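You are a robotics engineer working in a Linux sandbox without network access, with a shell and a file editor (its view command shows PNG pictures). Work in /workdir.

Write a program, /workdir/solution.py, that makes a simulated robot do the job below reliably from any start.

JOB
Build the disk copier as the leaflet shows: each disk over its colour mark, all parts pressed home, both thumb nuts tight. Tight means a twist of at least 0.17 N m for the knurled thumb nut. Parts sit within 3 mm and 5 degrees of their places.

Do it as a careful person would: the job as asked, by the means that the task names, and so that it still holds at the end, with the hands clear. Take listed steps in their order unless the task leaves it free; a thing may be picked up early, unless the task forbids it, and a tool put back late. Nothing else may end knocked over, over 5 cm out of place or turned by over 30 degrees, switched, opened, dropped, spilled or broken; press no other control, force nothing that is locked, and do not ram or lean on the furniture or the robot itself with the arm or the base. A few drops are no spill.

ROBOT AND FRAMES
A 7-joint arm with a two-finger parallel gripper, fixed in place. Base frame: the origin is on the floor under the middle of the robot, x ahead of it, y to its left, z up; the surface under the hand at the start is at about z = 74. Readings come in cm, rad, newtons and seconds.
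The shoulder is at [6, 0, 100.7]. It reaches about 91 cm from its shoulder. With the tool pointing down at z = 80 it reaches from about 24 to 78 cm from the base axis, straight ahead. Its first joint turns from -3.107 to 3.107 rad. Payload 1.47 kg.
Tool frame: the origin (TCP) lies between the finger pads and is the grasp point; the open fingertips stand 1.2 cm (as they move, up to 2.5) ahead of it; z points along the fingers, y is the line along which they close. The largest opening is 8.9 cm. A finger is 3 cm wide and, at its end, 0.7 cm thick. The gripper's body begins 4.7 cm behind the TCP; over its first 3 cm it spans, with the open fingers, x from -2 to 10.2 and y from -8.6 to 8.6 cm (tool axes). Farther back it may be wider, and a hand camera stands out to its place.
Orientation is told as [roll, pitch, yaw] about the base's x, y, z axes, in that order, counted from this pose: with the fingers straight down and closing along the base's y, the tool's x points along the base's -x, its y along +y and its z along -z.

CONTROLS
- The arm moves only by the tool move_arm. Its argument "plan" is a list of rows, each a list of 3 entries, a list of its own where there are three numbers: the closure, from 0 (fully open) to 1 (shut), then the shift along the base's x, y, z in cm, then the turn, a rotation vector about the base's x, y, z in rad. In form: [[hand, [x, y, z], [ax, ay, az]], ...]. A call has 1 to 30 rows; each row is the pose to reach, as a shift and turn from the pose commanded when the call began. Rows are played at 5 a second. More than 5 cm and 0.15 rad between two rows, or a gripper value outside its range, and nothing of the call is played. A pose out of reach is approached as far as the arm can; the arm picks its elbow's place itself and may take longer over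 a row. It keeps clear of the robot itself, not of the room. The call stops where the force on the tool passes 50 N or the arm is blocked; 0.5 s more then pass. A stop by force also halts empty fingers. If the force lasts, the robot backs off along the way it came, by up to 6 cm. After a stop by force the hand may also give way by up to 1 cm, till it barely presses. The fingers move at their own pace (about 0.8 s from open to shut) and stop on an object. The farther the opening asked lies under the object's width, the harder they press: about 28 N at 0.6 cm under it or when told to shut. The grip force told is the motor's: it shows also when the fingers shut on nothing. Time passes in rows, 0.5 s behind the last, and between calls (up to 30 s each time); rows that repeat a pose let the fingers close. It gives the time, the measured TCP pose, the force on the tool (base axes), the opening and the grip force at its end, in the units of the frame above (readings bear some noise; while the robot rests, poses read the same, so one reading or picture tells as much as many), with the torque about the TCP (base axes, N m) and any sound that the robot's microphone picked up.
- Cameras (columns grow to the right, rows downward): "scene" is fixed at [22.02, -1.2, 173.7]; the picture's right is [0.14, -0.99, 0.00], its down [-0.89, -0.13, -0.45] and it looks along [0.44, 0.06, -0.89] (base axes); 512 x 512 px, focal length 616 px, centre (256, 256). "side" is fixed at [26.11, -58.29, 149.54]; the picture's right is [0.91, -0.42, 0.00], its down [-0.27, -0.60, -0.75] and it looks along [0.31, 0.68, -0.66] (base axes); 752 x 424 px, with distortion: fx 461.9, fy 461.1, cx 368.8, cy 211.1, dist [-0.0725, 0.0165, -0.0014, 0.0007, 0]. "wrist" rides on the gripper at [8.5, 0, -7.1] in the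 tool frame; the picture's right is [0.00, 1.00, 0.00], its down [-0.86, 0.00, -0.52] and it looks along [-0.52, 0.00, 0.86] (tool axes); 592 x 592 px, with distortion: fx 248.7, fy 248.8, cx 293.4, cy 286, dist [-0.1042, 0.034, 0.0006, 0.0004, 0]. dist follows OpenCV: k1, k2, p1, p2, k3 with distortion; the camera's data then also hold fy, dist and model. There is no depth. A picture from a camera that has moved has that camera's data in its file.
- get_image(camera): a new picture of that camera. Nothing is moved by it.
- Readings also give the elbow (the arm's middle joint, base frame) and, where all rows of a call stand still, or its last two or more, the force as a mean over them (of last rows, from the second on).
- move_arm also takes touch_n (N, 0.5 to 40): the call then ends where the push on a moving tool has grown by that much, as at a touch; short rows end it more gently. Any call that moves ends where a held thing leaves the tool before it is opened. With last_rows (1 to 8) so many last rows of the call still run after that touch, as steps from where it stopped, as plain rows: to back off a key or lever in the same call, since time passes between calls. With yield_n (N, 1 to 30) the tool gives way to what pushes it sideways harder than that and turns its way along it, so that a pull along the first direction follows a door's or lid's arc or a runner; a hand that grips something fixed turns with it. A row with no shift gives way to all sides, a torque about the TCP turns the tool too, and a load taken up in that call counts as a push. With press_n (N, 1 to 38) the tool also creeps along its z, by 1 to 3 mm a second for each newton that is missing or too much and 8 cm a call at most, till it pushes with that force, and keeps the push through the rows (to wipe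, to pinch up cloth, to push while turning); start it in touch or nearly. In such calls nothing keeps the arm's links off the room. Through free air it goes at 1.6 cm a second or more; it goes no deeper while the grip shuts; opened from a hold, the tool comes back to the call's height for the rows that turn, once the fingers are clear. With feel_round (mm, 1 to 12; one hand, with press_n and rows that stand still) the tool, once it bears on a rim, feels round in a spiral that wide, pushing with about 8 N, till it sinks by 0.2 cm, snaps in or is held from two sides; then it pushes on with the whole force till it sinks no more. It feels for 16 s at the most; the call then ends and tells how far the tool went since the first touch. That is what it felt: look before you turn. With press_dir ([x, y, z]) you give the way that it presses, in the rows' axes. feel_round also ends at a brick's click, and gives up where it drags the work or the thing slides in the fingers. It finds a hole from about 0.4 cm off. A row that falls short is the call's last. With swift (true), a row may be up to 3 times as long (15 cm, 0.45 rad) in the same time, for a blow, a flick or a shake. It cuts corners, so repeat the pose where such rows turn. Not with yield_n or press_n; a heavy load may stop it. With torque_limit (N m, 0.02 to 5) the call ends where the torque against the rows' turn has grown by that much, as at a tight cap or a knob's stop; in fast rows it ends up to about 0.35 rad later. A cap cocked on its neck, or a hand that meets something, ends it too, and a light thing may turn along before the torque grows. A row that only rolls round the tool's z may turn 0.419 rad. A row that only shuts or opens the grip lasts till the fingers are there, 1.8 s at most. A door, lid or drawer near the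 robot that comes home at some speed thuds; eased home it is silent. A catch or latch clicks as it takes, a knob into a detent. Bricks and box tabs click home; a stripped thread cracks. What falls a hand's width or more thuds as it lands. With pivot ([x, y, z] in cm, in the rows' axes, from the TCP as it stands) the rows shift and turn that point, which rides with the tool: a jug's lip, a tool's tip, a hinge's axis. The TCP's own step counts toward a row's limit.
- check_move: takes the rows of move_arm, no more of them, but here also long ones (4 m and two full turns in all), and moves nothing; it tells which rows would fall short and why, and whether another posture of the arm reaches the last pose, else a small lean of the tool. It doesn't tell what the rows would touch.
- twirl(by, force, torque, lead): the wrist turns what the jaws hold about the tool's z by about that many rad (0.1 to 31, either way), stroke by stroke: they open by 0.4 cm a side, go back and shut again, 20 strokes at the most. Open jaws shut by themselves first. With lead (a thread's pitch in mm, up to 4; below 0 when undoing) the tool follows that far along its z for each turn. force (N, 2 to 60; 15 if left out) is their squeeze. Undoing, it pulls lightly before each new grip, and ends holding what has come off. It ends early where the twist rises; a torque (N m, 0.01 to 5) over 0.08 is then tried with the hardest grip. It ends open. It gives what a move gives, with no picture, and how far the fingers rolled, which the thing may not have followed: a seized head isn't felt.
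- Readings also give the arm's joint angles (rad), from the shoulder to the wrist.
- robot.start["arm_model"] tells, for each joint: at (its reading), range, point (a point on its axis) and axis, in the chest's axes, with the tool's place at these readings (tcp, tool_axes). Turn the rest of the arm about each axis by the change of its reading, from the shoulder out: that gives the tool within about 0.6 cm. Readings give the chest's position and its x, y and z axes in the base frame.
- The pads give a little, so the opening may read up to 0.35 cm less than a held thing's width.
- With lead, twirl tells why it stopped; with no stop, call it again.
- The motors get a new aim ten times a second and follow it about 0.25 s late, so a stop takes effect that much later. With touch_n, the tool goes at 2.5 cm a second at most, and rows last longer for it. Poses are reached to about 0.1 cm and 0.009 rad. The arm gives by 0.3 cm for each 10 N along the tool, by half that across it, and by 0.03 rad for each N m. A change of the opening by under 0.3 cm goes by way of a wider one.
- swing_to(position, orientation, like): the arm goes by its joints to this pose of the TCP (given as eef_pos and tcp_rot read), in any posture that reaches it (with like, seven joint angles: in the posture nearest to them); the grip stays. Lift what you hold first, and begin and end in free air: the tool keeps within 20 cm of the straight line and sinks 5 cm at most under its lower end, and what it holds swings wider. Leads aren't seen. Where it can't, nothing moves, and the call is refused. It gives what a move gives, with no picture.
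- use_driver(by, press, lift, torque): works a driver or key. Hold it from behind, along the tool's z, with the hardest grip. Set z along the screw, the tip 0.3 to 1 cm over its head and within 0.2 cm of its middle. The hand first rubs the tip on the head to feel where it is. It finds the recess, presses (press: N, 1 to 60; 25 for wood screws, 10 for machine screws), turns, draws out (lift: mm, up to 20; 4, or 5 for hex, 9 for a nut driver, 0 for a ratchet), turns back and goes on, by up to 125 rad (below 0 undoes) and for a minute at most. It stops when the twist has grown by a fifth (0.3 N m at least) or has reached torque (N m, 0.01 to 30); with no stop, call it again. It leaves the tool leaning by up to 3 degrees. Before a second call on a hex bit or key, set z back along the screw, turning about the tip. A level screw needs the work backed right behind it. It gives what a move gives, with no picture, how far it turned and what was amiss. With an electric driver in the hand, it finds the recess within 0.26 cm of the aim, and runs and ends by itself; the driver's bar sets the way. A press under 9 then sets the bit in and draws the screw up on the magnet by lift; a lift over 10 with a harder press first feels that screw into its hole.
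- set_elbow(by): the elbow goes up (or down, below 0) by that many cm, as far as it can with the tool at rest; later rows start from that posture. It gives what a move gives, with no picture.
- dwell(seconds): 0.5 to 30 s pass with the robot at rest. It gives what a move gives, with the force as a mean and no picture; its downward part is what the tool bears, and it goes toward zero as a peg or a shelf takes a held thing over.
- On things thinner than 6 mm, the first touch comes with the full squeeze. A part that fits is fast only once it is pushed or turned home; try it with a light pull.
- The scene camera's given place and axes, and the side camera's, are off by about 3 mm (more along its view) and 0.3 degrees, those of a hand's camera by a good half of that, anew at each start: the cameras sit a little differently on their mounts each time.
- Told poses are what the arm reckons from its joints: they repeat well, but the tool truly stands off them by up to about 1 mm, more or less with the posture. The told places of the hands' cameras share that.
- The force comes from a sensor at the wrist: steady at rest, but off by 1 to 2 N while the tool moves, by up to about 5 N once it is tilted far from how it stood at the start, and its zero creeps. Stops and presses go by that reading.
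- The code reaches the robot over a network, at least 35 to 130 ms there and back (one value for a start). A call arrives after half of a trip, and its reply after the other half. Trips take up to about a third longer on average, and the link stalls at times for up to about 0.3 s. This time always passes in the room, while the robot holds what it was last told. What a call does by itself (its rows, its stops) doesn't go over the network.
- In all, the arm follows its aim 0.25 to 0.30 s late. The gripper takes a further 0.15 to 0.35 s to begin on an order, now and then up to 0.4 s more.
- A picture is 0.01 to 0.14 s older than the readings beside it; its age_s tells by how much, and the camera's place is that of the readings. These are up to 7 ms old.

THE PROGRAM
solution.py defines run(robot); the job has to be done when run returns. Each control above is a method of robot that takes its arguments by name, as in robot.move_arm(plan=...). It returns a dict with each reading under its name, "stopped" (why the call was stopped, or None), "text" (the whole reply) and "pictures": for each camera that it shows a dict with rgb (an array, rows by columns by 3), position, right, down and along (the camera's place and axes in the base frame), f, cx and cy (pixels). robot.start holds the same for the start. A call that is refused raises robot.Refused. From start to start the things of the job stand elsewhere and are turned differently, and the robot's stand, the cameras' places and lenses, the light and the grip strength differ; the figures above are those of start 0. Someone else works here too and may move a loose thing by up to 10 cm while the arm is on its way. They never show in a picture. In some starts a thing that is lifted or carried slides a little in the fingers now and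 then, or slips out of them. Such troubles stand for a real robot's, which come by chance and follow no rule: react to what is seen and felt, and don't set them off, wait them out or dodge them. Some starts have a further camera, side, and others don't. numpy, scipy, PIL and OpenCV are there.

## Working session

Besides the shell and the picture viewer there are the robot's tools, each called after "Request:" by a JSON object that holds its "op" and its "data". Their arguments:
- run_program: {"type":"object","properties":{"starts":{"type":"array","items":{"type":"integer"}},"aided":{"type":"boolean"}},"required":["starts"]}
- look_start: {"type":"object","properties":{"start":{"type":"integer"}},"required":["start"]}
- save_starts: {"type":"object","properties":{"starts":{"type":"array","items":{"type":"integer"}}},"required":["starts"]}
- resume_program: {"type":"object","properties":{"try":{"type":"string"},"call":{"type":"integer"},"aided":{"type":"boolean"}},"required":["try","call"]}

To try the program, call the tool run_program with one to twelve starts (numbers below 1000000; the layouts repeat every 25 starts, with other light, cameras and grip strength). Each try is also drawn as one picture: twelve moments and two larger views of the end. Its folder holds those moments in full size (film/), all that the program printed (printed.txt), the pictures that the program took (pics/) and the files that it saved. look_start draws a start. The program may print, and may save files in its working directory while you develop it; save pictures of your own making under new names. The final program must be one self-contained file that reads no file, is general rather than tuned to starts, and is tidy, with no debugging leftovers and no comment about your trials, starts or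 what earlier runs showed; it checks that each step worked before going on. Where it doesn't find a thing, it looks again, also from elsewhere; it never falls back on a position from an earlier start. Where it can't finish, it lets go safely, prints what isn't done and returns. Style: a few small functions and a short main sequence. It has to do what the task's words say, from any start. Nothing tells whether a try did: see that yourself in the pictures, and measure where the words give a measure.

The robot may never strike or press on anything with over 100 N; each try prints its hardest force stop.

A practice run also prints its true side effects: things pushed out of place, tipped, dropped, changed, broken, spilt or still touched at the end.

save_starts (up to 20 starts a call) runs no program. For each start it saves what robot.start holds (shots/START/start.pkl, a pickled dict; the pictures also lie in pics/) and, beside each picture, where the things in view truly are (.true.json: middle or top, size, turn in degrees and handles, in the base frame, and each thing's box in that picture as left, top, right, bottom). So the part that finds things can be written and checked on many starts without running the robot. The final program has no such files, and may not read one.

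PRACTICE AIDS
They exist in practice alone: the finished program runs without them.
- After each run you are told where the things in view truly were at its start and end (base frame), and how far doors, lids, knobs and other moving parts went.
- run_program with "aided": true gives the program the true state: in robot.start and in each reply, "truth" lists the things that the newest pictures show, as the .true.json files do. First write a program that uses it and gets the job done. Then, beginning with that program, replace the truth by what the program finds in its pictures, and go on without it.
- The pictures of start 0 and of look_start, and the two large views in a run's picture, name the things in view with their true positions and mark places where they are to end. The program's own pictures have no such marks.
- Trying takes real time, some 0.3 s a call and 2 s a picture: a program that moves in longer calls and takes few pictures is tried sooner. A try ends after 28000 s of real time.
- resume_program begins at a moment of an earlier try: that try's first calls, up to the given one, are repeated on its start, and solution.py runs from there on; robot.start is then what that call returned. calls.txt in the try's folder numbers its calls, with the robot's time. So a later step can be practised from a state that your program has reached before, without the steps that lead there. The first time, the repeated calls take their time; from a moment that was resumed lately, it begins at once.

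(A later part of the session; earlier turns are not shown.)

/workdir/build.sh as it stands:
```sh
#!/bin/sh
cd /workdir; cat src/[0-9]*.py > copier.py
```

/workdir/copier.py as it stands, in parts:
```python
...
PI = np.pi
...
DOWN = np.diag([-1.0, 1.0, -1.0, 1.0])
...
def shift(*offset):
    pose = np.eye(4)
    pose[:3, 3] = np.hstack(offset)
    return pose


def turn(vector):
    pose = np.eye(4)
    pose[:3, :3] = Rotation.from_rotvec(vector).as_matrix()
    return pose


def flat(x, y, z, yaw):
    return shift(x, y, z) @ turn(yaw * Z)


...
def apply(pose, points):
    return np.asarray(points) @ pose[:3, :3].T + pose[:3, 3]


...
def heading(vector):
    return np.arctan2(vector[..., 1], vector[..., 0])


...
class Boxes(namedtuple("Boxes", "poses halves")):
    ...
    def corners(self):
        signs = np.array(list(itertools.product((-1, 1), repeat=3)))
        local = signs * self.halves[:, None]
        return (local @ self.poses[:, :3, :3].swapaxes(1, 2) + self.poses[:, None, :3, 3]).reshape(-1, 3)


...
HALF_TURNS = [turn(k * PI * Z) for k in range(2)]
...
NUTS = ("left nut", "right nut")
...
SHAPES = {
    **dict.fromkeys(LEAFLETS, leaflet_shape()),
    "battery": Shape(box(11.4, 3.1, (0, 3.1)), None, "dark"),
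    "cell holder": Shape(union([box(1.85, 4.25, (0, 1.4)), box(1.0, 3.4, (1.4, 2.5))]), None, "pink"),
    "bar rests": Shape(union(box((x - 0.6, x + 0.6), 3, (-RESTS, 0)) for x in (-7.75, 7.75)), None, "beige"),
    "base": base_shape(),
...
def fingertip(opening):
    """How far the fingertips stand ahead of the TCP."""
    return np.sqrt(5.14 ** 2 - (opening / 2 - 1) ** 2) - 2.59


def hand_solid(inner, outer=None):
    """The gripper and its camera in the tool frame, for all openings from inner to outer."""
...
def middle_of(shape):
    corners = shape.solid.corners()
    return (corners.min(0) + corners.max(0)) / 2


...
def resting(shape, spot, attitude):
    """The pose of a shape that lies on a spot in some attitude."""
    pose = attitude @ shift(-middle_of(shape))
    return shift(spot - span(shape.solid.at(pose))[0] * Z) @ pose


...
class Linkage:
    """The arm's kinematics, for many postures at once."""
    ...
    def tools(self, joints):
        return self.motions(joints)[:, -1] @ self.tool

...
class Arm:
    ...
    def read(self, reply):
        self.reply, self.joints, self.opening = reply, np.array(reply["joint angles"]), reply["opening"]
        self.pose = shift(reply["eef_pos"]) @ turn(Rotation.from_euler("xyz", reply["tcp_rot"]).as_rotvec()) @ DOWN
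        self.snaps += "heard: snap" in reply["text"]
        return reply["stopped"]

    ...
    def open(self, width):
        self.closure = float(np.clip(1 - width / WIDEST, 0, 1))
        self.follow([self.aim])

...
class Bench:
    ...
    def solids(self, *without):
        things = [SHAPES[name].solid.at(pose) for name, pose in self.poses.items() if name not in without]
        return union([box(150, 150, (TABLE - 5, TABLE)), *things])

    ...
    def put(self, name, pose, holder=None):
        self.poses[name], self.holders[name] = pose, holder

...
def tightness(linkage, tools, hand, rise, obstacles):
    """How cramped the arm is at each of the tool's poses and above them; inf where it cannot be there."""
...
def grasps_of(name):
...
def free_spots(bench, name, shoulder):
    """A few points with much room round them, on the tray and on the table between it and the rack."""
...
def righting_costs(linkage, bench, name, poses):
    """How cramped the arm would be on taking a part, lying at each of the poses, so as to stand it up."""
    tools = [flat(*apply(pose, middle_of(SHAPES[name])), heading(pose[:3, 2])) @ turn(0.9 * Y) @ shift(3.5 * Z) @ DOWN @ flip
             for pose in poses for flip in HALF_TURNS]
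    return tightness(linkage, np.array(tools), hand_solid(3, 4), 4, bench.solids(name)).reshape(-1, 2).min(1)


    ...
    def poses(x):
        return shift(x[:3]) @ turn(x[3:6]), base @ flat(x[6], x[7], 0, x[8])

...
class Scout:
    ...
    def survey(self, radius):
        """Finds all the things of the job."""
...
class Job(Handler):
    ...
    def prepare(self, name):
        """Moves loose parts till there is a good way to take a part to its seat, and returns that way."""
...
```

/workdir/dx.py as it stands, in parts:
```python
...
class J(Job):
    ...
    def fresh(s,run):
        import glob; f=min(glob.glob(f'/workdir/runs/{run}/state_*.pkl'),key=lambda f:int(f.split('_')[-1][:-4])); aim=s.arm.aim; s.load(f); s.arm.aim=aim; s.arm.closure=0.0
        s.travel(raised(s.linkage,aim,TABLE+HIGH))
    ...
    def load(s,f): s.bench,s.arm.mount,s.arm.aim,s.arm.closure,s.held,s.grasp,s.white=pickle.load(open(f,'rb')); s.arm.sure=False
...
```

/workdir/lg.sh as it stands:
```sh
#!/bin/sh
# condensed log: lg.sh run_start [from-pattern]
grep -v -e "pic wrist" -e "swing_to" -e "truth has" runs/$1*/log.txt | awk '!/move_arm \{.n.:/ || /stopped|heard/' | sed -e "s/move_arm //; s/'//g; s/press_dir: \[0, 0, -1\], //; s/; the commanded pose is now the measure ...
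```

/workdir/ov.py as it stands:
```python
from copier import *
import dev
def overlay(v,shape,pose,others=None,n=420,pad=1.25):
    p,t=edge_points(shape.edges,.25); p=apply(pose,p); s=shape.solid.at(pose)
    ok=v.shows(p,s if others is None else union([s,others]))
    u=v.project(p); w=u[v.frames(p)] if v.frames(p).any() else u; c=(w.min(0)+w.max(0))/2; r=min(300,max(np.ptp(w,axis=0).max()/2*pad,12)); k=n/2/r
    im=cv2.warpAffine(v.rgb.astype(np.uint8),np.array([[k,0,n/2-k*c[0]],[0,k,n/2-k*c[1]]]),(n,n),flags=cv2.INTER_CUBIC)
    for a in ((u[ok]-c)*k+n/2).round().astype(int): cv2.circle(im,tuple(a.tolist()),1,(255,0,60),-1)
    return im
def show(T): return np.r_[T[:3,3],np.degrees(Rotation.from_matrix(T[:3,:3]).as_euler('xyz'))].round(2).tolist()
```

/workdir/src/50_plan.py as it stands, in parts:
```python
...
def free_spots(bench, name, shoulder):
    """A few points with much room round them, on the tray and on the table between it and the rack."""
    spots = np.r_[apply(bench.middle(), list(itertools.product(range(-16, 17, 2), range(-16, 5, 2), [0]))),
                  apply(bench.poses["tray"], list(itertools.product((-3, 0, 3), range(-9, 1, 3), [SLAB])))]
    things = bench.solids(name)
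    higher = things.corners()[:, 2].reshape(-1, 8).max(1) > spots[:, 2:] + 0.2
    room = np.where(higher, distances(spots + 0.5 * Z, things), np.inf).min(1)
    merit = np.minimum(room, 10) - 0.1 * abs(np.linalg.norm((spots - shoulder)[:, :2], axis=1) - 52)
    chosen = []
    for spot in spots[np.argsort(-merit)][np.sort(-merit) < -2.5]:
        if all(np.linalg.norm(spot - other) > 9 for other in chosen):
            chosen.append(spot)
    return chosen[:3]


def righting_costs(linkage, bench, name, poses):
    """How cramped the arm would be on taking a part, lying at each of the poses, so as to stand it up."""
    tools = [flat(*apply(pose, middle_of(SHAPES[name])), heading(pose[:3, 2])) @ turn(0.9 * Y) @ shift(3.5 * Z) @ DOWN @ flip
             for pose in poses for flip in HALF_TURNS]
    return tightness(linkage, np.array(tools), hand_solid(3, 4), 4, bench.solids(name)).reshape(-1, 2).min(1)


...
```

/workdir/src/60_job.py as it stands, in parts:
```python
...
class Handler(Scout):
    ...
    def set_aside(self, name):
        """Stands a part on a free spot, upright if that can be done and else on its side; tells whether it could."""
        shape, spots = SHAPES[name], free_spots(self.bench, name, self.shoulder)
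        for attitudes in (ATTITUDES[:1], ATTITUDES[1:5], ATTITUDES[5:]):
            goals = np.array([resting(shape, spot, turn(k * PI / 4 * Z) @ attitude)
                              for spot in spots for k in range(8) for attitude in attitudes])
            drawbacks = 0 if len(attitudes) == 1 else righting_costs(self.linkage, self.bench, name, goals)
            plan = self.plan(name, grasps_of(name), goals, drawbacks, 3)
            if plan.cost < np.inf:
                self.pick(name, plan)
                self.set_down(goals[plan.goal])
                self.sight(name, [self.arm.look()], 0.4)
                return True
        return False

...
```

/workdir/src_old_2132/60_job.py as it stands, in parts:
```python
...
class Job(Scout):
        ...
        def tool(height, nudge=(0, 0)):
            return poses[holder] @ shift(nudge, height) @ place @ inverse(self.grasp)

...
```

```bash
cd /workdir; ./lg.sh 022_start306 | grep -v -e "^refit rack" -e "^refit tray" | cut -c1-200 | head -90
```

```text
PLAN right nut 0.99 2.4 [0.0,0.0,2.75,0.0,0.0,75.0] 1 cpu 0.1
refit right nut [-0.02,0.01,-0.0,-0.0,0.0,0.02] 0.91 61
refit right nut [0.02,0.02,0.0,-0.0,-0.0,-0.02] 0.93 61
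refit right nut [-0.01,-0.0,0.0,-0.0,0.0,-0.0] 0.9 122
  #9 {touch_n: 6,n: 5,d: [-0.0,-0.02,-2.05]} [-27.56,-41.28,76.75] F [0.0,0.3,-0.2] M [-0.05,0.0,-0.01] o 3.15 0.1
inhand same [0.9,0.9,0.91] 
refit base [-0.05,0.04,0.0,0.0,0.0,-0.02] 0.83 440 T [-0.01,-0.03,-0.05] yaw -0.1 tilt 0
inhand same [0.9,0.88,0.89] 
refit base [0.01,0.02,0.0,0.0,0.0,-0.01] 0.84 439 T [-0.0,-0.01,-0.05] yaw -0.1 tilt 0
  #19 {touch_n: 4,n: 12,d: [-0.0,0.0,-1.5]} [-9.0,-51.51,91.99] F [0.0,0.4,-0.3] M [-0.07,0.0,0.0] o 2.36 28.2
  #20 {touch_n: 6,n: 13,d: [0.0,0.0,1.5]} [-9.04,-51.5,93.44] F [0.0,0.3,-0.3] M [-0.05,-0.01,0.0] o 2.36 27.9
inhand same [0.86,0.86,0.88] 
  #26 {touch_n: 3,n: 11,d: [0.0,0.0,-2.2]} [-27.64,-41.32,76.74] F [0.2,0.9,0.7] M [-0.09,0.0,0.0] o 2.36 28.1 row 8: touch the 
PLAN right nut inf 0 None None cpu 0.0
ASIDE right nut
PLAN right nut inf 0 None None cpu 0.0
PLAN right nut inf 0 None None cpu 8.5
PLAN right nut 5.46 2.4 [0.0,0.5,-1.75,180.0,0.0,90.0] 22 cpu 5.0
refit right nut [0.04,-0.02,0.0,0.0,-0.0,0.01] 0.85 64
refit right nut [-0.0,0.08,-0.0,0.0,-0.0,-0.01] 0.94 62
refit right nut [-0.0,-0.01,-0.0,0.0,-0.0,-0.01] 0.8 126
  #35 {touch_n: 6,n: 4,d: [-0.05,0.05,-1.85]} [-28.0,-40.9,76.97] F [0.2,0.2,0.3] M [-0.04,0.03,-0.01] o 3.15 0.1
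inhand same [0.79,0.79,0.8] 
  #41 {touch_n: 3,n: 11,d: [0.0,0.0,-2.2]} [3.43,-41.28,76.94] F [-0.1,0.1,0.5] M [-0.05,-0.01,0.01] o 2.24 27.9 row 9: touch the 
refit right nut [0.04,0.03,-0.0,0.0,-0.0,-0.03] 0.91 62
PLAN right nut inf 0 None None cpu 0.0
ASIDE right nut
PLAN right nut inf 0 None None cpu 0.0
PLAN right nut inf 0 None None cpu 8.5
PLAN right nut 5.46 2.4 [-0.5,0.0,-1.75,180.0,0.0,180.0] 15 cpu 5.7
refit right nut [0.05,-0.02,0.0,-0.0,0.0,0.01] 0.81 64
refit right nut [-0.05,0.05,0.0,0.0,0.0,-0.03] 0.92 62
refit right nut [0.01,-0.01,-0.0,0.0,0.0,-0.04] 0.79 126
  #51 {touch_n: 6,n: 4,d: [-0.04,0.04,-1.85]} [3.94,-40.82,76.96] F [0.0,0.4,0.2] M [-0.06,0.0,0.0] o 3.25 0.0
inhand same [0.84,0.88,0.9] 
  #56 {touch_n: 3,n: 11,d: [0.0,0.0,-2.2]} [13.63,-40.93,76.91] F [-0.3,0.4,0.4] M [-0.02,-0.04,0.0] o 2.2 28.6 row 8: touch the 
refit right nut [0.01,0.02,0.0,0.0,0.0,-0.08] 0.93 62
PLAN right nut inf 0 None None cpu 0.0
ASIDE right nut
PLAN right nut inf 0 None None cpu 0.1
PLAN right nut 14.72 2.4 [-0.0,-1.93,-1.39,-180.0,-67.5,-90.0] 61 cpu 8.7
refit right nut [-0.04,-0.01,0.0,-0.0,-0.0,0.0] 0.83 64
refit right nut [-0.01,0.02,0.0,0.0,0.0,0.0] 0.89 61
refit right nut [0.0,-0.0,0.0,-0.0,0.0,0.0] 0.86 125
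  #66 {touch_n: 6,n: 3,d: [-0.02,-0.01,-0.61]} [15.24,-39.93,76.6] F [0.3,0.7,0.6] M [0.0,-0.11,0.11] o 3.25 0.0
inhand same [0.84,0.85,0.86] 
  #72 {touch_n: 3,n: 11,d: [0.0,0.0,-2.2]} [12.52,-42.72,77.04] F [0.4,0.1,0.3] M [-0.01,0.06,-0.01] o 2.2 27.9 row 8: touch the 
refit right nut [-0.02,-0.0,-0.07,0.0,-0.01,-0.0] 0.92 58
PLAN right nut inf 0 None None cpu 0.0
ASIDE right nut
PLAN right nut 14.15 2.4 [-0.0,-1.93,2.59,0.0,67.5,-90.0] 5 cpu 6.2
refit right nut [0.02,0.0,0.04,-0.0,0.31,-0.0] 0.88 60
refit right nut [-0.03,-0.0,-0.03,-0.0,-0.09,-0.0] 0.85 58
refit right nut [0.01,-0.0,0.02,-0.0,-0.04,-0.0] 0.84 118
  #82 {touch_n: 6,n: 5,d: [-0.03,0.02,-2.58]} [15.34,-39.84,77.02] F [0.3,-0.2,0.6] M [0.06,0.0,0.01] o 3.25 0.0
inhand same [0.75,0.81,0.82] 
  #89 {touch_n: 3,n: 11,d: [0.0,0.0,-2.2]} [-23.99,-46.82,78.58] F [1.3,0.4,-0.4] M [-0.04,-0.03,-0.05] o 2.2 28.0 row 8: touch the 
refit right nut [0.01,-0.03,-0.0,0.0,0.0,-0.12] 0.89 62
PLAN right nut 0.99 2.4 [0.0,0.0,2.75,0.0,0.0,-75.0] 0 cpu 0.1
refit right nut [-0.06,0.03,-0.0,0.0,0.0,-0.03] 0.92 61
refit right nut [0.02,-0.05,0.0,-0.0,0.0,0.0] 0.89 61
refit right nut [-0.01,0.01,0.0,-0.0,0.0,0.01] 0.85 122
  #99 {touch_n: 6,n: 5,d: [-0.04,0.02,-2.05]} [-22.59,-48.16,78.54] F [0.3,-0.2,-0.1] M [0.04,0.04,0.0] o 3.25 0.1
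inhand same [0.88,0.89,0.9] 
refit base [-0.01,-0.02,0.0,0.0,0.0,-0.01] 0.84 439 T [-0.02,-0.03,-0.05] yaw -0.1 tilt 0
inhand same [0.85,0.87,0.89] 
refit base [0.01,0.01,0.0,-0.0,0.0,0.04] 0.82 442 T [-0.01,-0.02,-0.05] yaw -0.1 tilt 0
  #107 {touch_n: 4,n: 12,d: [-0.0,0.0,-1.5]} [-8.96,-51.5,92.51] F [0.0,0.2,-0.1] M [-0.04,0.01,0.0] o 2.36 27.9 row 8: touch the 
  #109 {touch_n: 3,n: 10,d: [0.0,0.0,0.8]} [-9.06,-51.47,92.46] F [0.1,-0.3,-0.7] M [0.09,0.05,-0.02] o 2.36 27.7 row 4: touch the 
cpu 51 MB 275
```

```bash
cd /workdir
for s in 305 309 311 316; do grep -B4 "left the tool" runs/020_start$s/log.txt | grep -v -e pic -e refit | sed "s/'//g" | cut -c1-210; echo; done; grep -h "thud" runs/*/log.txt | cut -c1-250
```

```text
  #613 move_arm {touch_n: 6, n: 8, d: [0.02, -0.04, -5.37]} t 1381.3 [70.91, 11.12, 84.02] F [-0.2, 0.8, -0.1] M [-0.14, -0.02, -0.01] o 7.85 0.0
  #614 move_arm {n: 3, d: [0.0, 0.0, 0.0]} t 1382.9 [70.92, 11.12, 84.07] F [-0.6, 1.2, 0.0] M [-0.19, -0.08, -0.02] o 6.98 27.4
  #615 move_arm {n: 6, d: [0.0, 0.0, 2.5]} t 1384.7 [70.9, 11.11, 86.52] F [-0.5, 1.1, -1.0] M [-0.18, -0.07, -0.02] o 6.98 28.3
  #616 move_arm {n: 14, d: [-16.44, -18.09, 14.59]} t 1386.7 [69.44, 7.06, 103.28] F [0.7, -1.3, 0.5] M [0.03, 0.09, 0.01] o 0.0 20.6 stopped in row 7: the held thing left the tool; the commanded pose is now th

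  #121 move_arm {touch_n: 6, n: 4, d: [-0.01, -0.03, -1.89]} t 353.9 [41.68, -18.12, 77.52] F [0.5, 0.2, 0.3] M [-0.04, 0.08, 0.02] o 3.04 0.1
  #122 move_arm {n: 3, d: [0.0, 0.0, 0.0]} t 355.4 [41.68, -18.13, 77.53] F [0.3, -0.1, 0.3] M [-0.01, 0.06, 0.01] o 2.2 20.9
  #123 move_arm {n: 6, d: [0.0, 0.0, 2.5]} t 357.2 [41.68, -18.11, 79.97] F [0.6, 0.2, -0.1] M [-0.03, 0.1, 0.0] o 2.2 20.6
  #124 move_arm {n: 23, d: [11.15, 5.83, 14.9]} t 360.9 [48.73, -15.12, 99.99] F [0.6, 0.7, 0.2] M [-0.08, 0.11, 0.0] o 0.0 15.6 heard: thud stopped in row 16: the held thing left the tool; the commanded pose i

  #491 move_arm {touch_n: 6, n: 8, d: [-0.02, -0.02, -5.77]} t 1151.2 [68.46, 15.79, 83.69] F [-0.3, 0.1, -0.7] M [-0.02, -0.06, 0.02] o 7.76 0.0 stops so far: 1, the hardest at 61 N
  #492 move_arm {n: 3, d: [0.0, 0.0, 0.0]} t 1152.8 [68.46, 15.79, 83.73] F [0.1, -0.1, -0.6] M [0.01, -0.02, 0.01] o 7.0 27.8 stops so far: 1, the hardest at 61 N
  #493 move_arm {n: 6, d: [0.0, 0.0, 2.5]} t 1155.4 [68.36, 15.86, 87.2] F [-3.7, -1.1, 4.8] M [-0.01, 0.0, 0.07] o 2.44 27.8 stops so far: 1, the hardest at 61 N stopped in row 6: the held thing left the tool;
--
  #701 move_arm {touch_n: 6, n: 5, d: [0.02, 0.03, -2.05]} t 1756.7 [61.72, -15.6, 76.76] F [-1.0, -0.5, 0.3] M [0.08, -0.17, 0.02] o 3.2 0.1 stops so far: 1, the hardest at 61 N
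  #702 move_arm {n: 3, d: [0.0, 0.0, 0.0]} t 1758.2 [61.73, -15.6, 76.78] F [-0.7, -0.4, 0.7] M [0.07, -0.14, 0.02] o 2.24 27.8 stops so far: 1, the hardest at 61 N
  #703 move_arm {n: 6, d: [0.0, 0.0, 2.5]} t 1760.1 [61.73, -15.53, 79.27] F [-0.7, -0.2, 0.1] M [0.04, -0.11, 0.03] o 0.0 22.3 stops so far: 1, the hardest at 61 N
  #704 move_arm {n: 30, d: [-27.7, 22.2, 20.6]} t 1760.9 [61.7, -15.56, 79.24] F [-0.8, -0.5, -0.3] M [0.09, -0.11, 0.01] o 0.0 22.2 stops so far: 1, the hardest at 61 N stopped in row 1: the held thing left th

  #340 move_arm {touch_n: 6, n: 8, d: [-0.0, 0.0, -5.76]} t 756.9 [64.76, 24.32, 83.7] F [-0.4, -1.0, 0.6] M [0.15, -0.06, 0.0] o 7.76 0.1
  #341 move_arm {n: 3, d: [0.0, 0.0, 0.0]} t 758.7 [64.8, 24.33, 83.75] F [-0.5, -1.0, 0.7] M [0.13, -0.1, 0.0] o 7.0 25.8
  #342 move_arm {n: 6, d: [0.0, 0.0, 2.5]} t 761.2 [64.69, 24.36, 87.03] F [-8.7, -3.5, 8.8] M [0.08, 0.29, 0.03] o 3.92 6.3 stopped in row 6: the held thing left the tool; the commanded pose is now the measure

  #124 move_arm {'n': 23, 'd': [11.15, 5.83, 14.9]} t 360.9 [48.73, -15.12, 99.99] F [0.6, 0.7, 0.2] M [-0.08, 0.11, 0.0] o 0.0 15.6 heard: thud stopped in row 16: the held thing left the tool; the commanded pose is now the measured one
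```

```bash
cd /workdir && python - <<'E'
def sub(f,a,b):
    s=open(f).read(); assert s.count(a)==1,(f,a,s.count(a)); open(f,'w').write(s.replace(a,b))
sub('src/60_job.py','''            plan = self.plan(name, grasps_of(name), goals, drawbacks, 3)
''','''            sag = 0.5 if name in NUTS else 0      # a nut is so low that the fingertips may meet the table first
            plan = self.plan(name, grasps_of(name), shift(0, 0, sag) @ goals, drawbacks, 3)
''')
E
./build.sh; cat > t43.py <<'E'
from dx import *
import pickle,sys,glob,time
class O(Job):
    def __init__(s,d,f):
        s.bench=pickle.load(open(f,'rb'))[0]; s.linkage=Linkage(pickle.load(open(f'shots/{int(d[-3:])%25}/start.pkl','rb'))); s.shoulder=s.linkage.points[0]; s.missed=[]
        s.arm=type('A',(),{'look':lambda s:None})()
    def pick(s,n,p): s.n=n; print('   ',n,round(p.cost,1),show(p.tool@DOWN),end=' -> ')
    def set_down(s,pose,h=None): s.bench.put(s.n,pose); print(show(pose))
    def sight(s,*a): pass
for r in sys.argv[1:]:
    d=f'runs/020_start{r}'; k=[l.split()[-1] for l in open(d+'/log.txt') if l.startswith('STEP left nut')][0]
    for n in NUTS:
        o=O(d,f'{d}/state_{k}.pkl'); o.bench.poses[n]=o.bench.poses[n]@shift(1.2*Z)@turn(PI*X); t=time.time(); print(r,n,show(o.bench.poses[n]))
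        try: print('   fit',round(o.prepare(n)[0].cost,1),round(time.time()-t))
        except Trouble as e: print('   ',e)
E
(python t43.py 300 306 309 > /tmp/a.txt 2>&1 &  python t43.py 311 315 316 > /tmp/b.txt 2>&1; wait); cat /tmp/a.txt /tmp/b.txt
```

```text
300 left nut [57.49, -25.52, 77.0, 180.0, -0.0, -26.9]
    left nut 11.3 [0.0, 1.75, -1.31, 180.0, -67.5, 90.0] -> [51.16, -3.4, 75.11, 90.0, 0.0, 0.0]
    left nut 11.5 [0.0, 1.68, 2.56, 0.0, -22.5, -90.0] -> [58.45, -21.96, 75.8, 0.0, 0.0, -135.0]
   fit 2.0 11
300 right nut [47.32, 4.17, 75.21, 180.0, 0.0, -164.75]
    right nut 11.2 [-0.0, -1.75, -1.31, -180.0, -67.5, -90.0] -> [47.5, 7.0, 75.11, -90.0, 0.0, 0.0]
    right nut 11.9 [-0.0, -2.05, 2.31, 0.0, 67.5, -90.0] -> [48.9, -2.3, 74.0, 0.0, 0.0, 180.0]
   fit 2.0 11
306 left nut [-17.77, -54.36, 77.01, -180.0, 0.0, 69.3]
    left nut 11.2 [-0.0, -1.75, -1.31, -180.0, -67.5, -90.0] -> [-22.3, -48.65, 76.91, -90.0, -0.0, 45.0]
    left nut 11.5 [-0.0, -1.68, 2.56, 0.0, -22.5, 90.0] -> [-22.72, -48.22, 75.8, 0.0, 0.0, -90.0]
   fit 2.0 10
306 right nut [-27.61, -41.3, 75.2, 180.0, 0.0, -134.72]
    right nut 11.8 [0.0, 1.52, -1.55, -180.0, -60.0, 90.0] -> [-22.3, -48.65, 76.91, 90.0, 0.0, -135.0]
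    right nut 11.5 [0.0, 1.68, 2.56, 0.0, -22.5, -90.0] -> [-22.72, -48.22, 75.8, 0.0, 0.0, 90.0]
   fit 2.0 11
309 left nut [46.97, -0.88, 75.2, 180.0, -0.0, -177.25]
    left nut 5.4 [0.69, 0.4, -1.55, 180.0, 0.0, -150.0] -> [65.95, 0.59, 75.2, 180.0, 0.0, 45.0]
    left nut 5.3 [-0.25, -0.43, -1.75, -180.0, 0.0, -120.0] -> [46.1, -11.66, 75.2, 180.0, 0.0, 0.0]
    left nut 11.3 [0.0, 1.75, -1.31, 180.0, -67.5, 90.0] -> [53.68, -27.2, 76.9, 90.0, 0.0, -45.0]
    left nut 11.5 [0.0, 1.68, 2.56, 0.0, -22.5, -90.0] -> [53.26, -27.62, 75.79, 0.0, 0.0, 180.0]
   fit 2.0 35
309 right nut [62.3, -24.57, 77.0, 180.0, -0.0, 90.03]
    right nut 5.3 [-0.5, 0.0, -1.75, 180.0, 0.0, -0.0] -> [62.26, -24.63, 77.0, 180.0, 0.0, 0.0]
    right nut 5.3 [0.0, 0.5, -1.75, 180.0, 0.0, -90.0] -> [53.26, -27.62, 76.99, 180.0, 0.0, 0.0]
    right nut 12.7 [0.0, 1.52, -1.55, -180.0, -60.0, 90.0] -> [62.69, -24.21, 76.91, 90.0, 0.0, -45.0]
    right nut 11.5 [0.0, 1.68, 2.56, 0.0, -22.5, -90.0] -> [62.26, -24.63, 75.8, 0.0, 0.0, 180.0]
   fit 2.0 32
/workdir/copier.py:1486: UserWarning: Gimbal lock detected. Setting third angle to zero since it is not possible to uniquely determine all angles.
  self.set_down(goals[plan.goal])
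311 left nut [47.55, -24.69, 77.01, 180.0, -0.0, -5.91]
    left nut 11.3 [0.0, 1.75, -1.31, 180.0, -67.5, 90.0] -> [51.2, -26.83, 76.91, 90.0, 0.0, 180.0]
    left nut 11.9 [0.0, 2.05, 2.31, -0.0, 67.5, 90.0] -> [51.2, -26.23, 75.8, 0.0, 0.0, 135.0]
   fit 2.0 12
311 right nut [61.72, -15.59, 75.19, -180.0, 0.0, 156.14]
    right nut 12.5 [-0.0, -1.52, -1.55, -180.0, -60.0, -90.0] -> [60.49, -24.87, 76.91, -90.0, 0.0, 0.0]
    right nut 11.9 [-0.0, -2.05, 2.31, 0.0, 67.5, -90.0] -> [64.27, -0.3, 74.0, 0.0, 0.0, 0.0]
   fit 2.0 13
315 left nut [-4.13, -43.28, 75.2, 180.0, -0.0, 0.11]
    left nut 12.4 [-1.52, 0.0, -1.55, 180.0, -60.0, 180.0] -> [-17.08, -47.9, 76.9, 45.0, 90.0, 0.0]
    left nut 11.9 [-2.05, 0.0, 2.31, 0.0, 67.5, -180.0] -> [-19.65, -57.32, 75.8, 0.0, 0.0, -45.0]
   fit 2.0 14
315 right nut [-4.08, -51.33, 75.2, -180.0, 0.0, -135.07]
    right nut 12.4 [0.0, 1.52, -1.55, -180.0, -60.0, 90.0] -> [-17.08, -47.9, 76.9, 90.0, 0.0, 45.0]
    right nut 11.9 [0.0, 2.05, 2.31, -0.0, 67.5, 90.0] -> [-19.65, -57.32, 75.8, 0.0, 0.0, 45.0]
   fit 2.0 12
316 left nut [54.34, -16.4, 77.0, 180.0, 0.0, 76.73]
    left nut 11.2 [-1.75, 0.0, -1.31, 180.0, -67.5, 180.0] -> [57.57, -17.14, 76.9, -45.0, 90.0, 0.0]
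    left nut 11.9 [-2.05, 0.0, 2.31, 0.0, 67.5, -180.0] -> [57.99, -16.71, 75.79, 0.0, 0.0, 45.0]
   fit 2.0 11
316 right nut [64.09, -10.88, 77.0, -180.0, 0.0, -45.15]
    right nut 11.3 [0.0, 1.75, -1.31, 180.0, -67.5, 90.0] -> [64.54, -10.41, 76.91, 90.0, 0.0, -45.0]
    right nut 11.5 [0.0, 1.68, 2.56, 0.0, -22.5, -90.0] -> [64.12, -10.84, 75.8, 0.0, 0.0, 135.0]
   fit 2.0 11
```

```bash
cd /workdir && sed -i 's/sag = 0.5 if/sag = 0.75 if/' src/60_job.py && ./build.sh && (python t43.py 300 309 > /tmp/a.txt 2>&1 &  python t43.py 311 315 > /tmp/b.txt 2>&1; wait); cat /tmp/a.txt /tmp/b.txt | grep -v -e Gimbal -e self.set
```

```text
300 left nut [57.49, -25.52, 77.0, 180.0, -0.0, -26.9]
    left nut 10.8 [0.0, 1.52, -1.55, -180.0, -60.0, 90.0] -> [51.16, -3.4, 75.11, 90.0, 0.0, 0.0]
    left nut 10.3 [0.0, 1.68, 2.56, 0.0, -22.5, -90.0] -> [58.45, -21.96, 75.8, 0.0, 0.0, -135.0]
   fit 2.0 8
300 right nut [47.32, 4.17, 75.21, 180.0, 0.0, -164.75]
    right nut 10.8 [0.0, 1.52, -1.55, -180.0, -60.0, 90.0] -> [47.5, 8.2, 75.11, 90.0, 0.0, 0.0]
    right nut 10.4 [0.0, 1.68, 2.56, 0.0, -22.5, -90.0] -> [47.5, 7.6, 74.0, 0.0, 0.0, 0.0]
   fit 2.0 7
309 left nut [46.97, -0.88, 75.2, 180.0, -0.0, -177.25]
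    left nut 5.4 [0.69, 0.4, -1.55, 180.0, 0.0, -150.0] -> [65.95, 0.59, 75.2, 180.0, 0.0, 45.0]
    left nut 5.3 [-0.25, -0.43, -1.75, -180.0, 0.0, -120.0] -> [46.1, -11.66, 75.2, 180.0, 0.0, 0.0]
    left nut 11.2 [0.0, 1.75, -1.31, 180.0, -67.5, 90.0] -> [53.68, -27.2, 76.9, 90.0, 0.0, -45.0]
    left nut 10.3 [0.0, 1.68, 2.56, 0.0, -22.5, -90.0] -> [53.26, -27.62, 75.79, 0.0, 0.0, 180.0]
   fit 2.0 33
309 right nut [62.3, -24.57, 77.0, 180.0, -0.0, 90.03]
    right nut 5.3 [-0.5, 0.0, -1.75, 180.0, 0.0, -0.0] -> [62.26, -24.63, 77.0, 180.0, 0.0, 0.0]
    right nut 5.3 [0.0, 0.5, -1.75, 180.0, 0.0, -90.0] -> [53.26, -27.62, 76.99, 180.0, 0.0, 0.0]
    right nut 11.7 [0.0, 1.52, -1.55, -180.0, -60.0, 90.0] -> [62.69, -24.21, 76.91, 90.0, 0.0, -45.0]
    right nut 10.3 [0.0, 1.68, 2.56, 0.0, -22.5, -90.0] -> [62.26, -24.63, 75.8, 0.0, 0.0, 180.0]
   fit 2.0 27
311 left nut [47.55, -24.69, 77.01, 180.0, -0.0, -5.91]
    left nut 10.8 [0.0, 1.52, -1.55, -180.0, -60.0, 90.0] -> [51.2, -26.83, 76.91, 90.0, 0.0, 180.0]
    left nut 10.9 [0.0, 1.98, 1.96, -0.0, 67.5, 90.0] -> [51.2, -26.23, 75.8, 0.0, 0.0, 135.0]
   fit 2.0 10
311 right nut [61.72, -15.59, 75.19, -180.0, 0.0, 156.14]
    right nut 11.5 [-0.0, -1.52, -1.55, -180.0, -60.0, -90.0] -> [60.49, -24.87, 76.91, -90.0, 0.0, 0.0]
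    right nut 10.9 [-0.0, -1.98, 1.96, 0.0, 67.5, -90.0] -> [64.27, -0.3, 74.0, 0.0, 0.0, 0.0]
   fit 2.0 10
315 left nut [-4.13, -43.28, 75.2, 180.0, -0.0, 0.11]
    left nut 11.4 [-1.52, 0.0, -1.55, 180.0, -60.0, 180.0] -> [-17.08, -47.9, 76.9, 45.0, 90.0, 0.0]
    left nut 10.9 [-1.98, 0.0, 1.96, 0.0, 67.5, -180.0] -> [-19.65, -57.32, 75.8, 0.0, 0.0, -45.0]
   fit 2.0 11
315 right nut [-4.08, -51.33, 75.2, -180.0, 0.0, -135.07]
    right nut 11.4 [0.0, 1.52, -1.55, -180.0, -60.0, 90.0] -> [-17.08, -47.9, 76.9, 90.0, 0.0, 45.0]
    right nut 10.9 [0.0, 1.98, 1.96, -0.0, 67.5, 90.0] -> [-19.65, -57.32, 75.8, 0.0, 0.0, 45.0]
   fit 2.0 10
```

```bash
cd /workdir && cat > t44.py <<'E'
exec(open('t43.py').read().split('for r in sys')[0])
d='runs/020_start309'; k=[l.split()[-1] for l in open(d+'/log.txt') if l.startswith('STEP left nut')][0]
o=O(d,f'{d}/state_{k}.pkl'); n='right nut'; b=o.bench; b.poses[n]=b.poses[n]@shift(1.2*Z)@turn(PI*X)
(w,tools,hold),=grasps_of(n); now=b.poses[n]; obs=b.solids(n)
lean=np.degrees(np.arccos(np.clip(-(now@tools)[:,2,2],-1,1))).round(1)
ok=lean<69; tools,hold,lean=tools[ok],hold[ok],lean[ok]
t=tightness(o.linkage,now@tools,hand_solid(w,w+.8),4,obs)
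tip=box(1.5,1.9,(fingertip(2.4),)*2).corners()
reach=np.array([np.linalg.norm((apply(T,tip)@(T[:3,2]*(1,1,0)/(1e-9+np.linalg.norm(T[:2,2])))).max()) for T in tools])
for l in np.unique(lean):
    m=(lean==l)&(t<np.inf); print(l,m.sum(),sorted({(float(round(r,2)),float(round(h,1))) for r,h in zip(reach[m],hold[m])})[:6])
spots=free_spots(b,n,o.shoulder); print(spots)
goals=np.array([resting(SHAPES[n],s,turn(k*PI/4*Z)@a) for s in spots for k in range(8) for a in ATTITUDES[1:5]])
print(righting_costs(o.linkage,b,n,goals).reshape(3,-1).round(1))
E
python t44.py
```

```text
0.0 270 [(0.0, 4.3), (0.0, 4.5), (0.0, 4.6), (0.0, 4.7), (0.0, 5.1), (0.0, 5.2)]
7.5 475 [(0.39, 6.8), (0.42, 5.6), (0.69, 6.6), (0.71, 5.4), (0.99, 6.4), (1.01, 5.2)]
15.0 330 [(0.65, 7.0), (0.94, 6.8), (1.19, 6.4), (1.43, 6.2), (1.48, 5.2), (1.67, 6.3)]
22.5 183 [(1.34, 6.2), (1.58, 6.5), (1.81, 6.6), (1.88, 5.3), (2.08, 6.8), (2.16, 5.5)]
30.0 124 [(1.46, 6.6), (1.67, 6.8), (1.93, 6.9), (2.03, 5.5), (2.19, 7.1), (2.29, 5.7)]
37.5 100 [(1.51, 6.1), (1.75, 6.2), (1.87, 5.2), (1.99, 6.4), (2.11, 5.4), (2.23, 4.6)]
45.0 58 [(1.55, 7.1), (1.76, 7.3), (1.9, 5.8), (2.05, 4.9), (2.05, 8.1), (2.19, 6.3)]
52.5 33 [(1.33, 8.9), (1.52, 9.1), (1.68, 6.8), (1.76, 8.1), (1.83, 5.4), (1.92, 6.3)]
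60.0 21 [(1.26, 7.1), (1.43, 5.3), (1.46, 8.2), (1.63, 6.3), (1.81, 5.4), (2.02, 5.5)]
67.5 12 [(1.0, 7.0), (1.15, 10.3), (1.18, 5.3), (1.33, 7.6), (1.52, 6.4), (1.75, 5.3)]
[array([ 53.258, -27.621,  75.793]), array([ 62.261, -24.632,  75.799]), array([65.955,  0.588, 74.   ])]
[[ 0. inf inf inf inf inf inf  0. inf inf inf  0. inf  0. inf inf inf  0. inf inf inf inf  0. inf inf inf  0. inf  0. inf inf inf]
 [inf inf inf inf inf inf inf  0. inf inf inf inf inf  0. inf inf inf inf inf inf inf inf  0. inf inf inf inf inf  0. inf inf inf]
 [inf  0. inf inf inf inf inf inf inf inf  0. inf inf inf inf inf  0. inf inf inf inf inf inf inf inf inf inf  0. inf inf inf inf]]
```

```bash
cd /workdir && python - <<'E'
def sub(f,a,b):
    s=open(f).read(); assert s.count(a)==1,(f,a,s.count(a)); open(f,'w').write(s.replace(a,b))
sub('src/60_job.py','sag = 0.75 if','sag = 0.6 if')
sub('src/50_plan.py','> 9 for other in chosen','> 7 for other in chosen')
sub('src/50_plan.py','return chosen[:3]','return chosen[:6]')
sub('src/60_job.py','''drawbacks = 0 if len(attitudes) == 1 else righting_costs(self.linkage, self.bench, name, goals)''',
'''drawbacks = righting_costs(self.linkage, self.bench, name, goals)''')
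sub('src/50_plan.py','''    tools = [flat(*apply(pose, middle_of(SHAPES[name])), heading(pose[:3, 2])) @ turn(0.9 * Y) @ shift(3.5 * Z) @ DOWN @ flip
             for pose in poses for flip in HALF_TURNS]
''','''    if poses[0, 2, 2] > 0.9:
        return 0
    tools = [flat(*apply(pose, middle_of(SHAPES[name])), heading(pose[:3, 2] + 0.01 * pose[:3, 0]))
             @ turn(0.9 * Y) @ shift(3.5 * Z) @ DOWN @ flip for pose in poses for flip in HALF_TURNS]
''')
E
./build.sh; cat t31.py; (python t43.py 300 309 306 > /tmp/a.txt 2>&1 &  python t43.py 311 315 316 > /tmp/b.txt 2>&1; wait); cat /tmp/a.txt /tmp/b.txt | grep -v -e Gimbal -e self.set
```

```text
"""offline planning test of the whole sequence"""
from sv import *
from ov import show
import sys,time,pickle,copier,warnings; warnings.simplefilter('ignore')
for s in map(int,sys.argv[1:]):
    st=pickle.load(open(f'shots/{s}/start.pkl','rb'))
    j=Job(type('R',(),{'start':st})); j.bench=bench_from(truth(s)); F=j.bench.middle()
    for n,x in zip(NUTS,(-5,5)): j.bench.put(n,F@shift(x,-22,0))
    def pick(n,p): j.bench.holders[n]=None; j.held=n; j.grasp=inverse(p.tool); print('  pick',n,round(p.cost,2),show(p.tool@DOWN))
    def set_down(p,h=None): j.bench.put(j.held,p); print('  down',show(inverse(F)@p)); j.held=None
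    j.pick=pick; j.set_down=set_down; j.sight=lambda *a:0; j.arm.look=lambda:0; j.lower=lambda *a:0; j.start_thread=lambda *a:0
    j.release=lambda p,h:(j.bench.put(j.held,p,h),setattr(j,'held',None))
    print('==',s)
    for n in ['power module','heat sink','fan']:
        if n not in j.bench.poses: continue
        try: j.bring(n)
        except Trouble as t: print('  TROUBLE',t)
300 left nut [57.49, -25.52, 77.0, 180.0, -0.0, -26.9]
    left nut 11.2 [0.0, 1.75, -1.31, 180.0, -67.5, 90.0] -> [51.16, -4.6, 75.11, 90.0, 0.0, 180.0]
    left nut 10.9 [0.0, 1.68, 2.56, 0.0, -22.5, -90.0] -> [58.45, -21.96, 75.8, 0.0, 0.0, -135.0]
   fit 2.0 16
300 right nut [47.32, 4.17, 75.21, 180.0, 0.0, -164.75]
    right nut 11.1 [-0.0, -1.75, -1.31, -180.0, -67.5, -90.0] -> [52.89, 11.8, 75.11, -90.0, 0.0, 0.0]
    right nut 11.6 [-0.0, -1.98, 1.96, 0.0, 67.5, -90.0] -> [48.9, -2.3, 74.0, 0.0, 0.0, 0.0]
   fit 2.0 16
309 left nut [46.97, -0.88, 75.2, 180.0, -0.0, -177.25]
    the fingers cannot get at the left nut
309 right nut [62.3, -24.57, 77.0, 180.0, -0.0, 90.03]
    the fingers cannot get at the right nut
306 left nut [-17.77, -54.36, 77.01, -180.0, 0.0, 69.3]
    left nut 11.1 [-0.0, -1.75, -1.31, -180.0, -67.5, -90.0] -> [-22.3, -48.65, 76.91, -90.0, -0.0, 45.0]
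    left nut 10.9 [-0.0, -1.68, 2.56, 0.0, -22.5, 90.0] -> [-22.72, -48.22, 75.8, 0.0, 0.0, -90.0]
   fit 2.0 12
306 right nut [-27.61, -41.3, 75.2, 180.0, 0.0, -134.72]
    right nut 11.3 [0.0, 1.52, -1.55, -180.0, -60.0, 90.0] -> [-22.3, -48.65, 76.91, 90.0, 0.0, -135.0]
    right nut 10.9 [0.0, 1.68, 2.56, 0.0, -22.5, -90.0] -> [-22.76, -57.22, 75.8, 0.0, 0.0, 90.0]
   fit 2.0 13
311 left nut [47.55, -24.69, 77.01, 180.0, -0.0, -5.91]
    left nut 11.1 [0.0, 1.75, -1.31, 180.0, -67.5, 90.0] -> [51.2, -26.83, 76.91, 90.0, 0.0, 180.0]
    left nut 11.6 [0.0, 1.98, 1.96, -0.0, 67.5, 90.0] -> [64.27, -0.3, 74.0, 0.0, 0.0, 180.0]
   fit 2.0 18
311 right nut [61.72, -15.59, 75.19, -180.0, 0.0, 156.14]
    right nut 11.9 [-0.0, -1.52, -1.55, -180.0, -60.0, -90.0] -> [60.49, -24.87, 76.91, -90.0, 0.0, 0.0]
    right nut 11.6 [-0.0, -1.98, 1.96, 0.0, 67.5, -90.0] -> [44.22, -12.21, 74.0, 0.0, 0.0, 0.0]
   fit 2.0 19
315 left nut [-4.13, -43.28, 75.2, 180.0, -0.0, 0.11]
    left nut 11.8 [-1.52, 0.0, -1.55, 180.0, -60.0, 180.0] -> [-17.08, -47.9, 76.9, 45.0, 90.0, 0.0]
    left nut 11.6 [-1.98, 0.0, 1.96, 0.0, 67.5, -180.0] -> [3.97, -61.33, 74.0, 0.0, 0.0, 0.0]
   fit 2.0 17
315 right nut [-4.08, -51.33, 75.2, -180.0, 0.0, -135.07]
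    right nut 11.8 [0.0, 1.52, -1.55, -180.0, -60.0, 90.0] -> [-17.08, -47.9, 76.9, 90.0, 0.0, 45.0]
    right nut 11.6 [0.0, 1.98, 1.96, -0.0, 67.5, 90.0] -> [3.97, -61.33, 74.0, 0.0, 0.0, 90.0]
   fit 2.0 15
316 left nut [54.34, -16.4, 77.0, 180.0, 0.0, 76.73]
    left nut 11.1 [-1.75, 0.0, -1.31, 180.0, -67.5, 180.0] -> [57.57, -17.14, 76.9, -45.0, 90.0, 0.0]
    left nut 11.6 [-1.98, 0.0, 1.96, 0.0, 67.5, -180.0] -> [66.99, -16.9, 75.8, 0.0, 0.0, 45.0]
   fit 2.0 14
316 right nut [64.09, -10.88, 77.0, -180.0, 0.0, -45.15]
    right nut 11.2 [0.0, 1.75, -1.31, 180.0, -67.5, 90.0] -> [49.87, -9.65, 75.11, 90.0, 0.0, -45.0]
    right nut 11.3 [0.0, 1.68, 2.56, 0.0, -22.5, -90.0] -> [64.12, -10.84, 75.8, 0.0, 0.0, 135.0]
   fit 2.0 15
```

```bash
cd /workdir && ls && wc -l src/* && cat build.sh && cat t43.py && cat t44.py
```

```text
__pycache__
b0.pkl
ba.py
build.sh
cal0.pkl
copier.py
dev.py
dev_exec.py
dm.py
dv.py
dx.py
ex.py
fitb.py
ih.py
j0.pkl
jf.py
lg.sh
m0.py
ov.py
pics
runs
shots
solution.py
src
src_old_0000
src_old_2132
st.py
start0
sv.py
t1.py
t10.py
t11.py
t12.py
t2.py
t20.py
t21.py
t22.py
t23.py
t24.py
t25.py
t26.py
t27.py
t27m.py
t28.py
t29.py
t3.py
t30.py
t31.py
t32.py
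t33.py
t34.py
t35.py
t4.py
t40.py
t41.py
t42.py
t43.py
t44.py
t5.py
t6.py
t7.py
t8.py
t9.py
tr.py
tw.py
v
  159 src/10_geometry.py
  188 src/20_parts.py
  174 src/30_vision.py
  162 src/35_find.py
  144 src/40_arm.py
  211 src/50_plan.py
  292 src/55_scout.py
  200 src/60_job.py
  138 src/70_main.py
 1668 total
#!/bin/sh
cd /workdir; cat src/[0-9]*.py > copier.py
from dx import *
import pickle,sys,glob,time
class O(Job):
    def __init__(s,d,f):
        s.bench=pickle.load(open(f,'rb'))[0]; s.linkage=Linkage(pickle.load(open(f'shots/{int(d[-3:])%25}/start.pkl','rb'))); s.shoulder=s.linkage.points[0]; s.missed=[]
        s.arm=type('A',(),{'look':lambda s:None})()
    def pick(s,n,p): s.n=n; print('   ',n,round(p.cost,1),show(p.tool@DOWN),end=' -> ')
    def set_down(s,pose,h=None): s.bench.put(s.n,pose); print(show(pose))
    def sight(s,*a): pass
for r in sys.argv[1:]:
    d=f'runs/020_start{r}'; k=[l.split()[-1] for l in open(d+'/log.txt') if l.startswith('STEP left nut')][0]
    for n in NUTS:
        o=O(d,f'{d}/state_{k}.pkl'); o.bench.poses[n]=o.bench.poses[n]@shift(1.2*Z)@turn(PI*X); t=time.time(); print(r,n,show(o.bench.poses[n]))
        try: print('   fit',round(o.prepare(n)[0].cost,1),round(time.time()-t))
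        except Trouble as e: print('   ',e)
exec(open('t43.py').read().split('for r in sys')[0])
d='runs/020_start309'; k=[l.split()[-1] for l in open(d+'/log.txt') if l.startswith('STEP left nut')][0]
o=O(d,f'{d}/state_{k}.pkl'); n='right nut'; b=o.bench; b.poses[n]=b.poses[n]@shift(1.2*Z)@turn(PI*X)
(w,tools,hold),=grasps_of(n); now=b.poses[n]; obs=b.solids(n)
lean=np.degrees(np.arccos(np.clip(-(now@tools)[:,2,2],-1,1))).round(1)
ok=lean<69; tools,hold,lean=tools[ok],hold[ok],lean[ok]
t=tightness(o.linkage,now@tools,hand_solid(w,w+.8),4,obs)
tip=box(1.5,1.9,(fingertip(2.4),)*2).corners()
reach=np.array([np.linalg.norm((apply(T,tip)@(T[:3,2]*(1,1,0)/(1e-9+np.linalg.norm(T[:2,2])))).max()) for T in tools])
for l in np.unique(lean):
    m=(lean==l)&(t<np.inf); print(l,m.sum(),sorted({(float(round(r,2)),float(round(h,1))) for r,h in zip(reach[m],hold[m])})[:6])
spots=free_spots(b,n,o.shoulder); print(spots)
goals=np.array([resting(SHAPES[n],s,turn(k*PI/4*Z)@a) for s in spots for k in range(8) for a in ATTITUDES[1:5]])
print(righting_costs(o.linkage,b,n,goals).reshape(3,-1).round(1))
```

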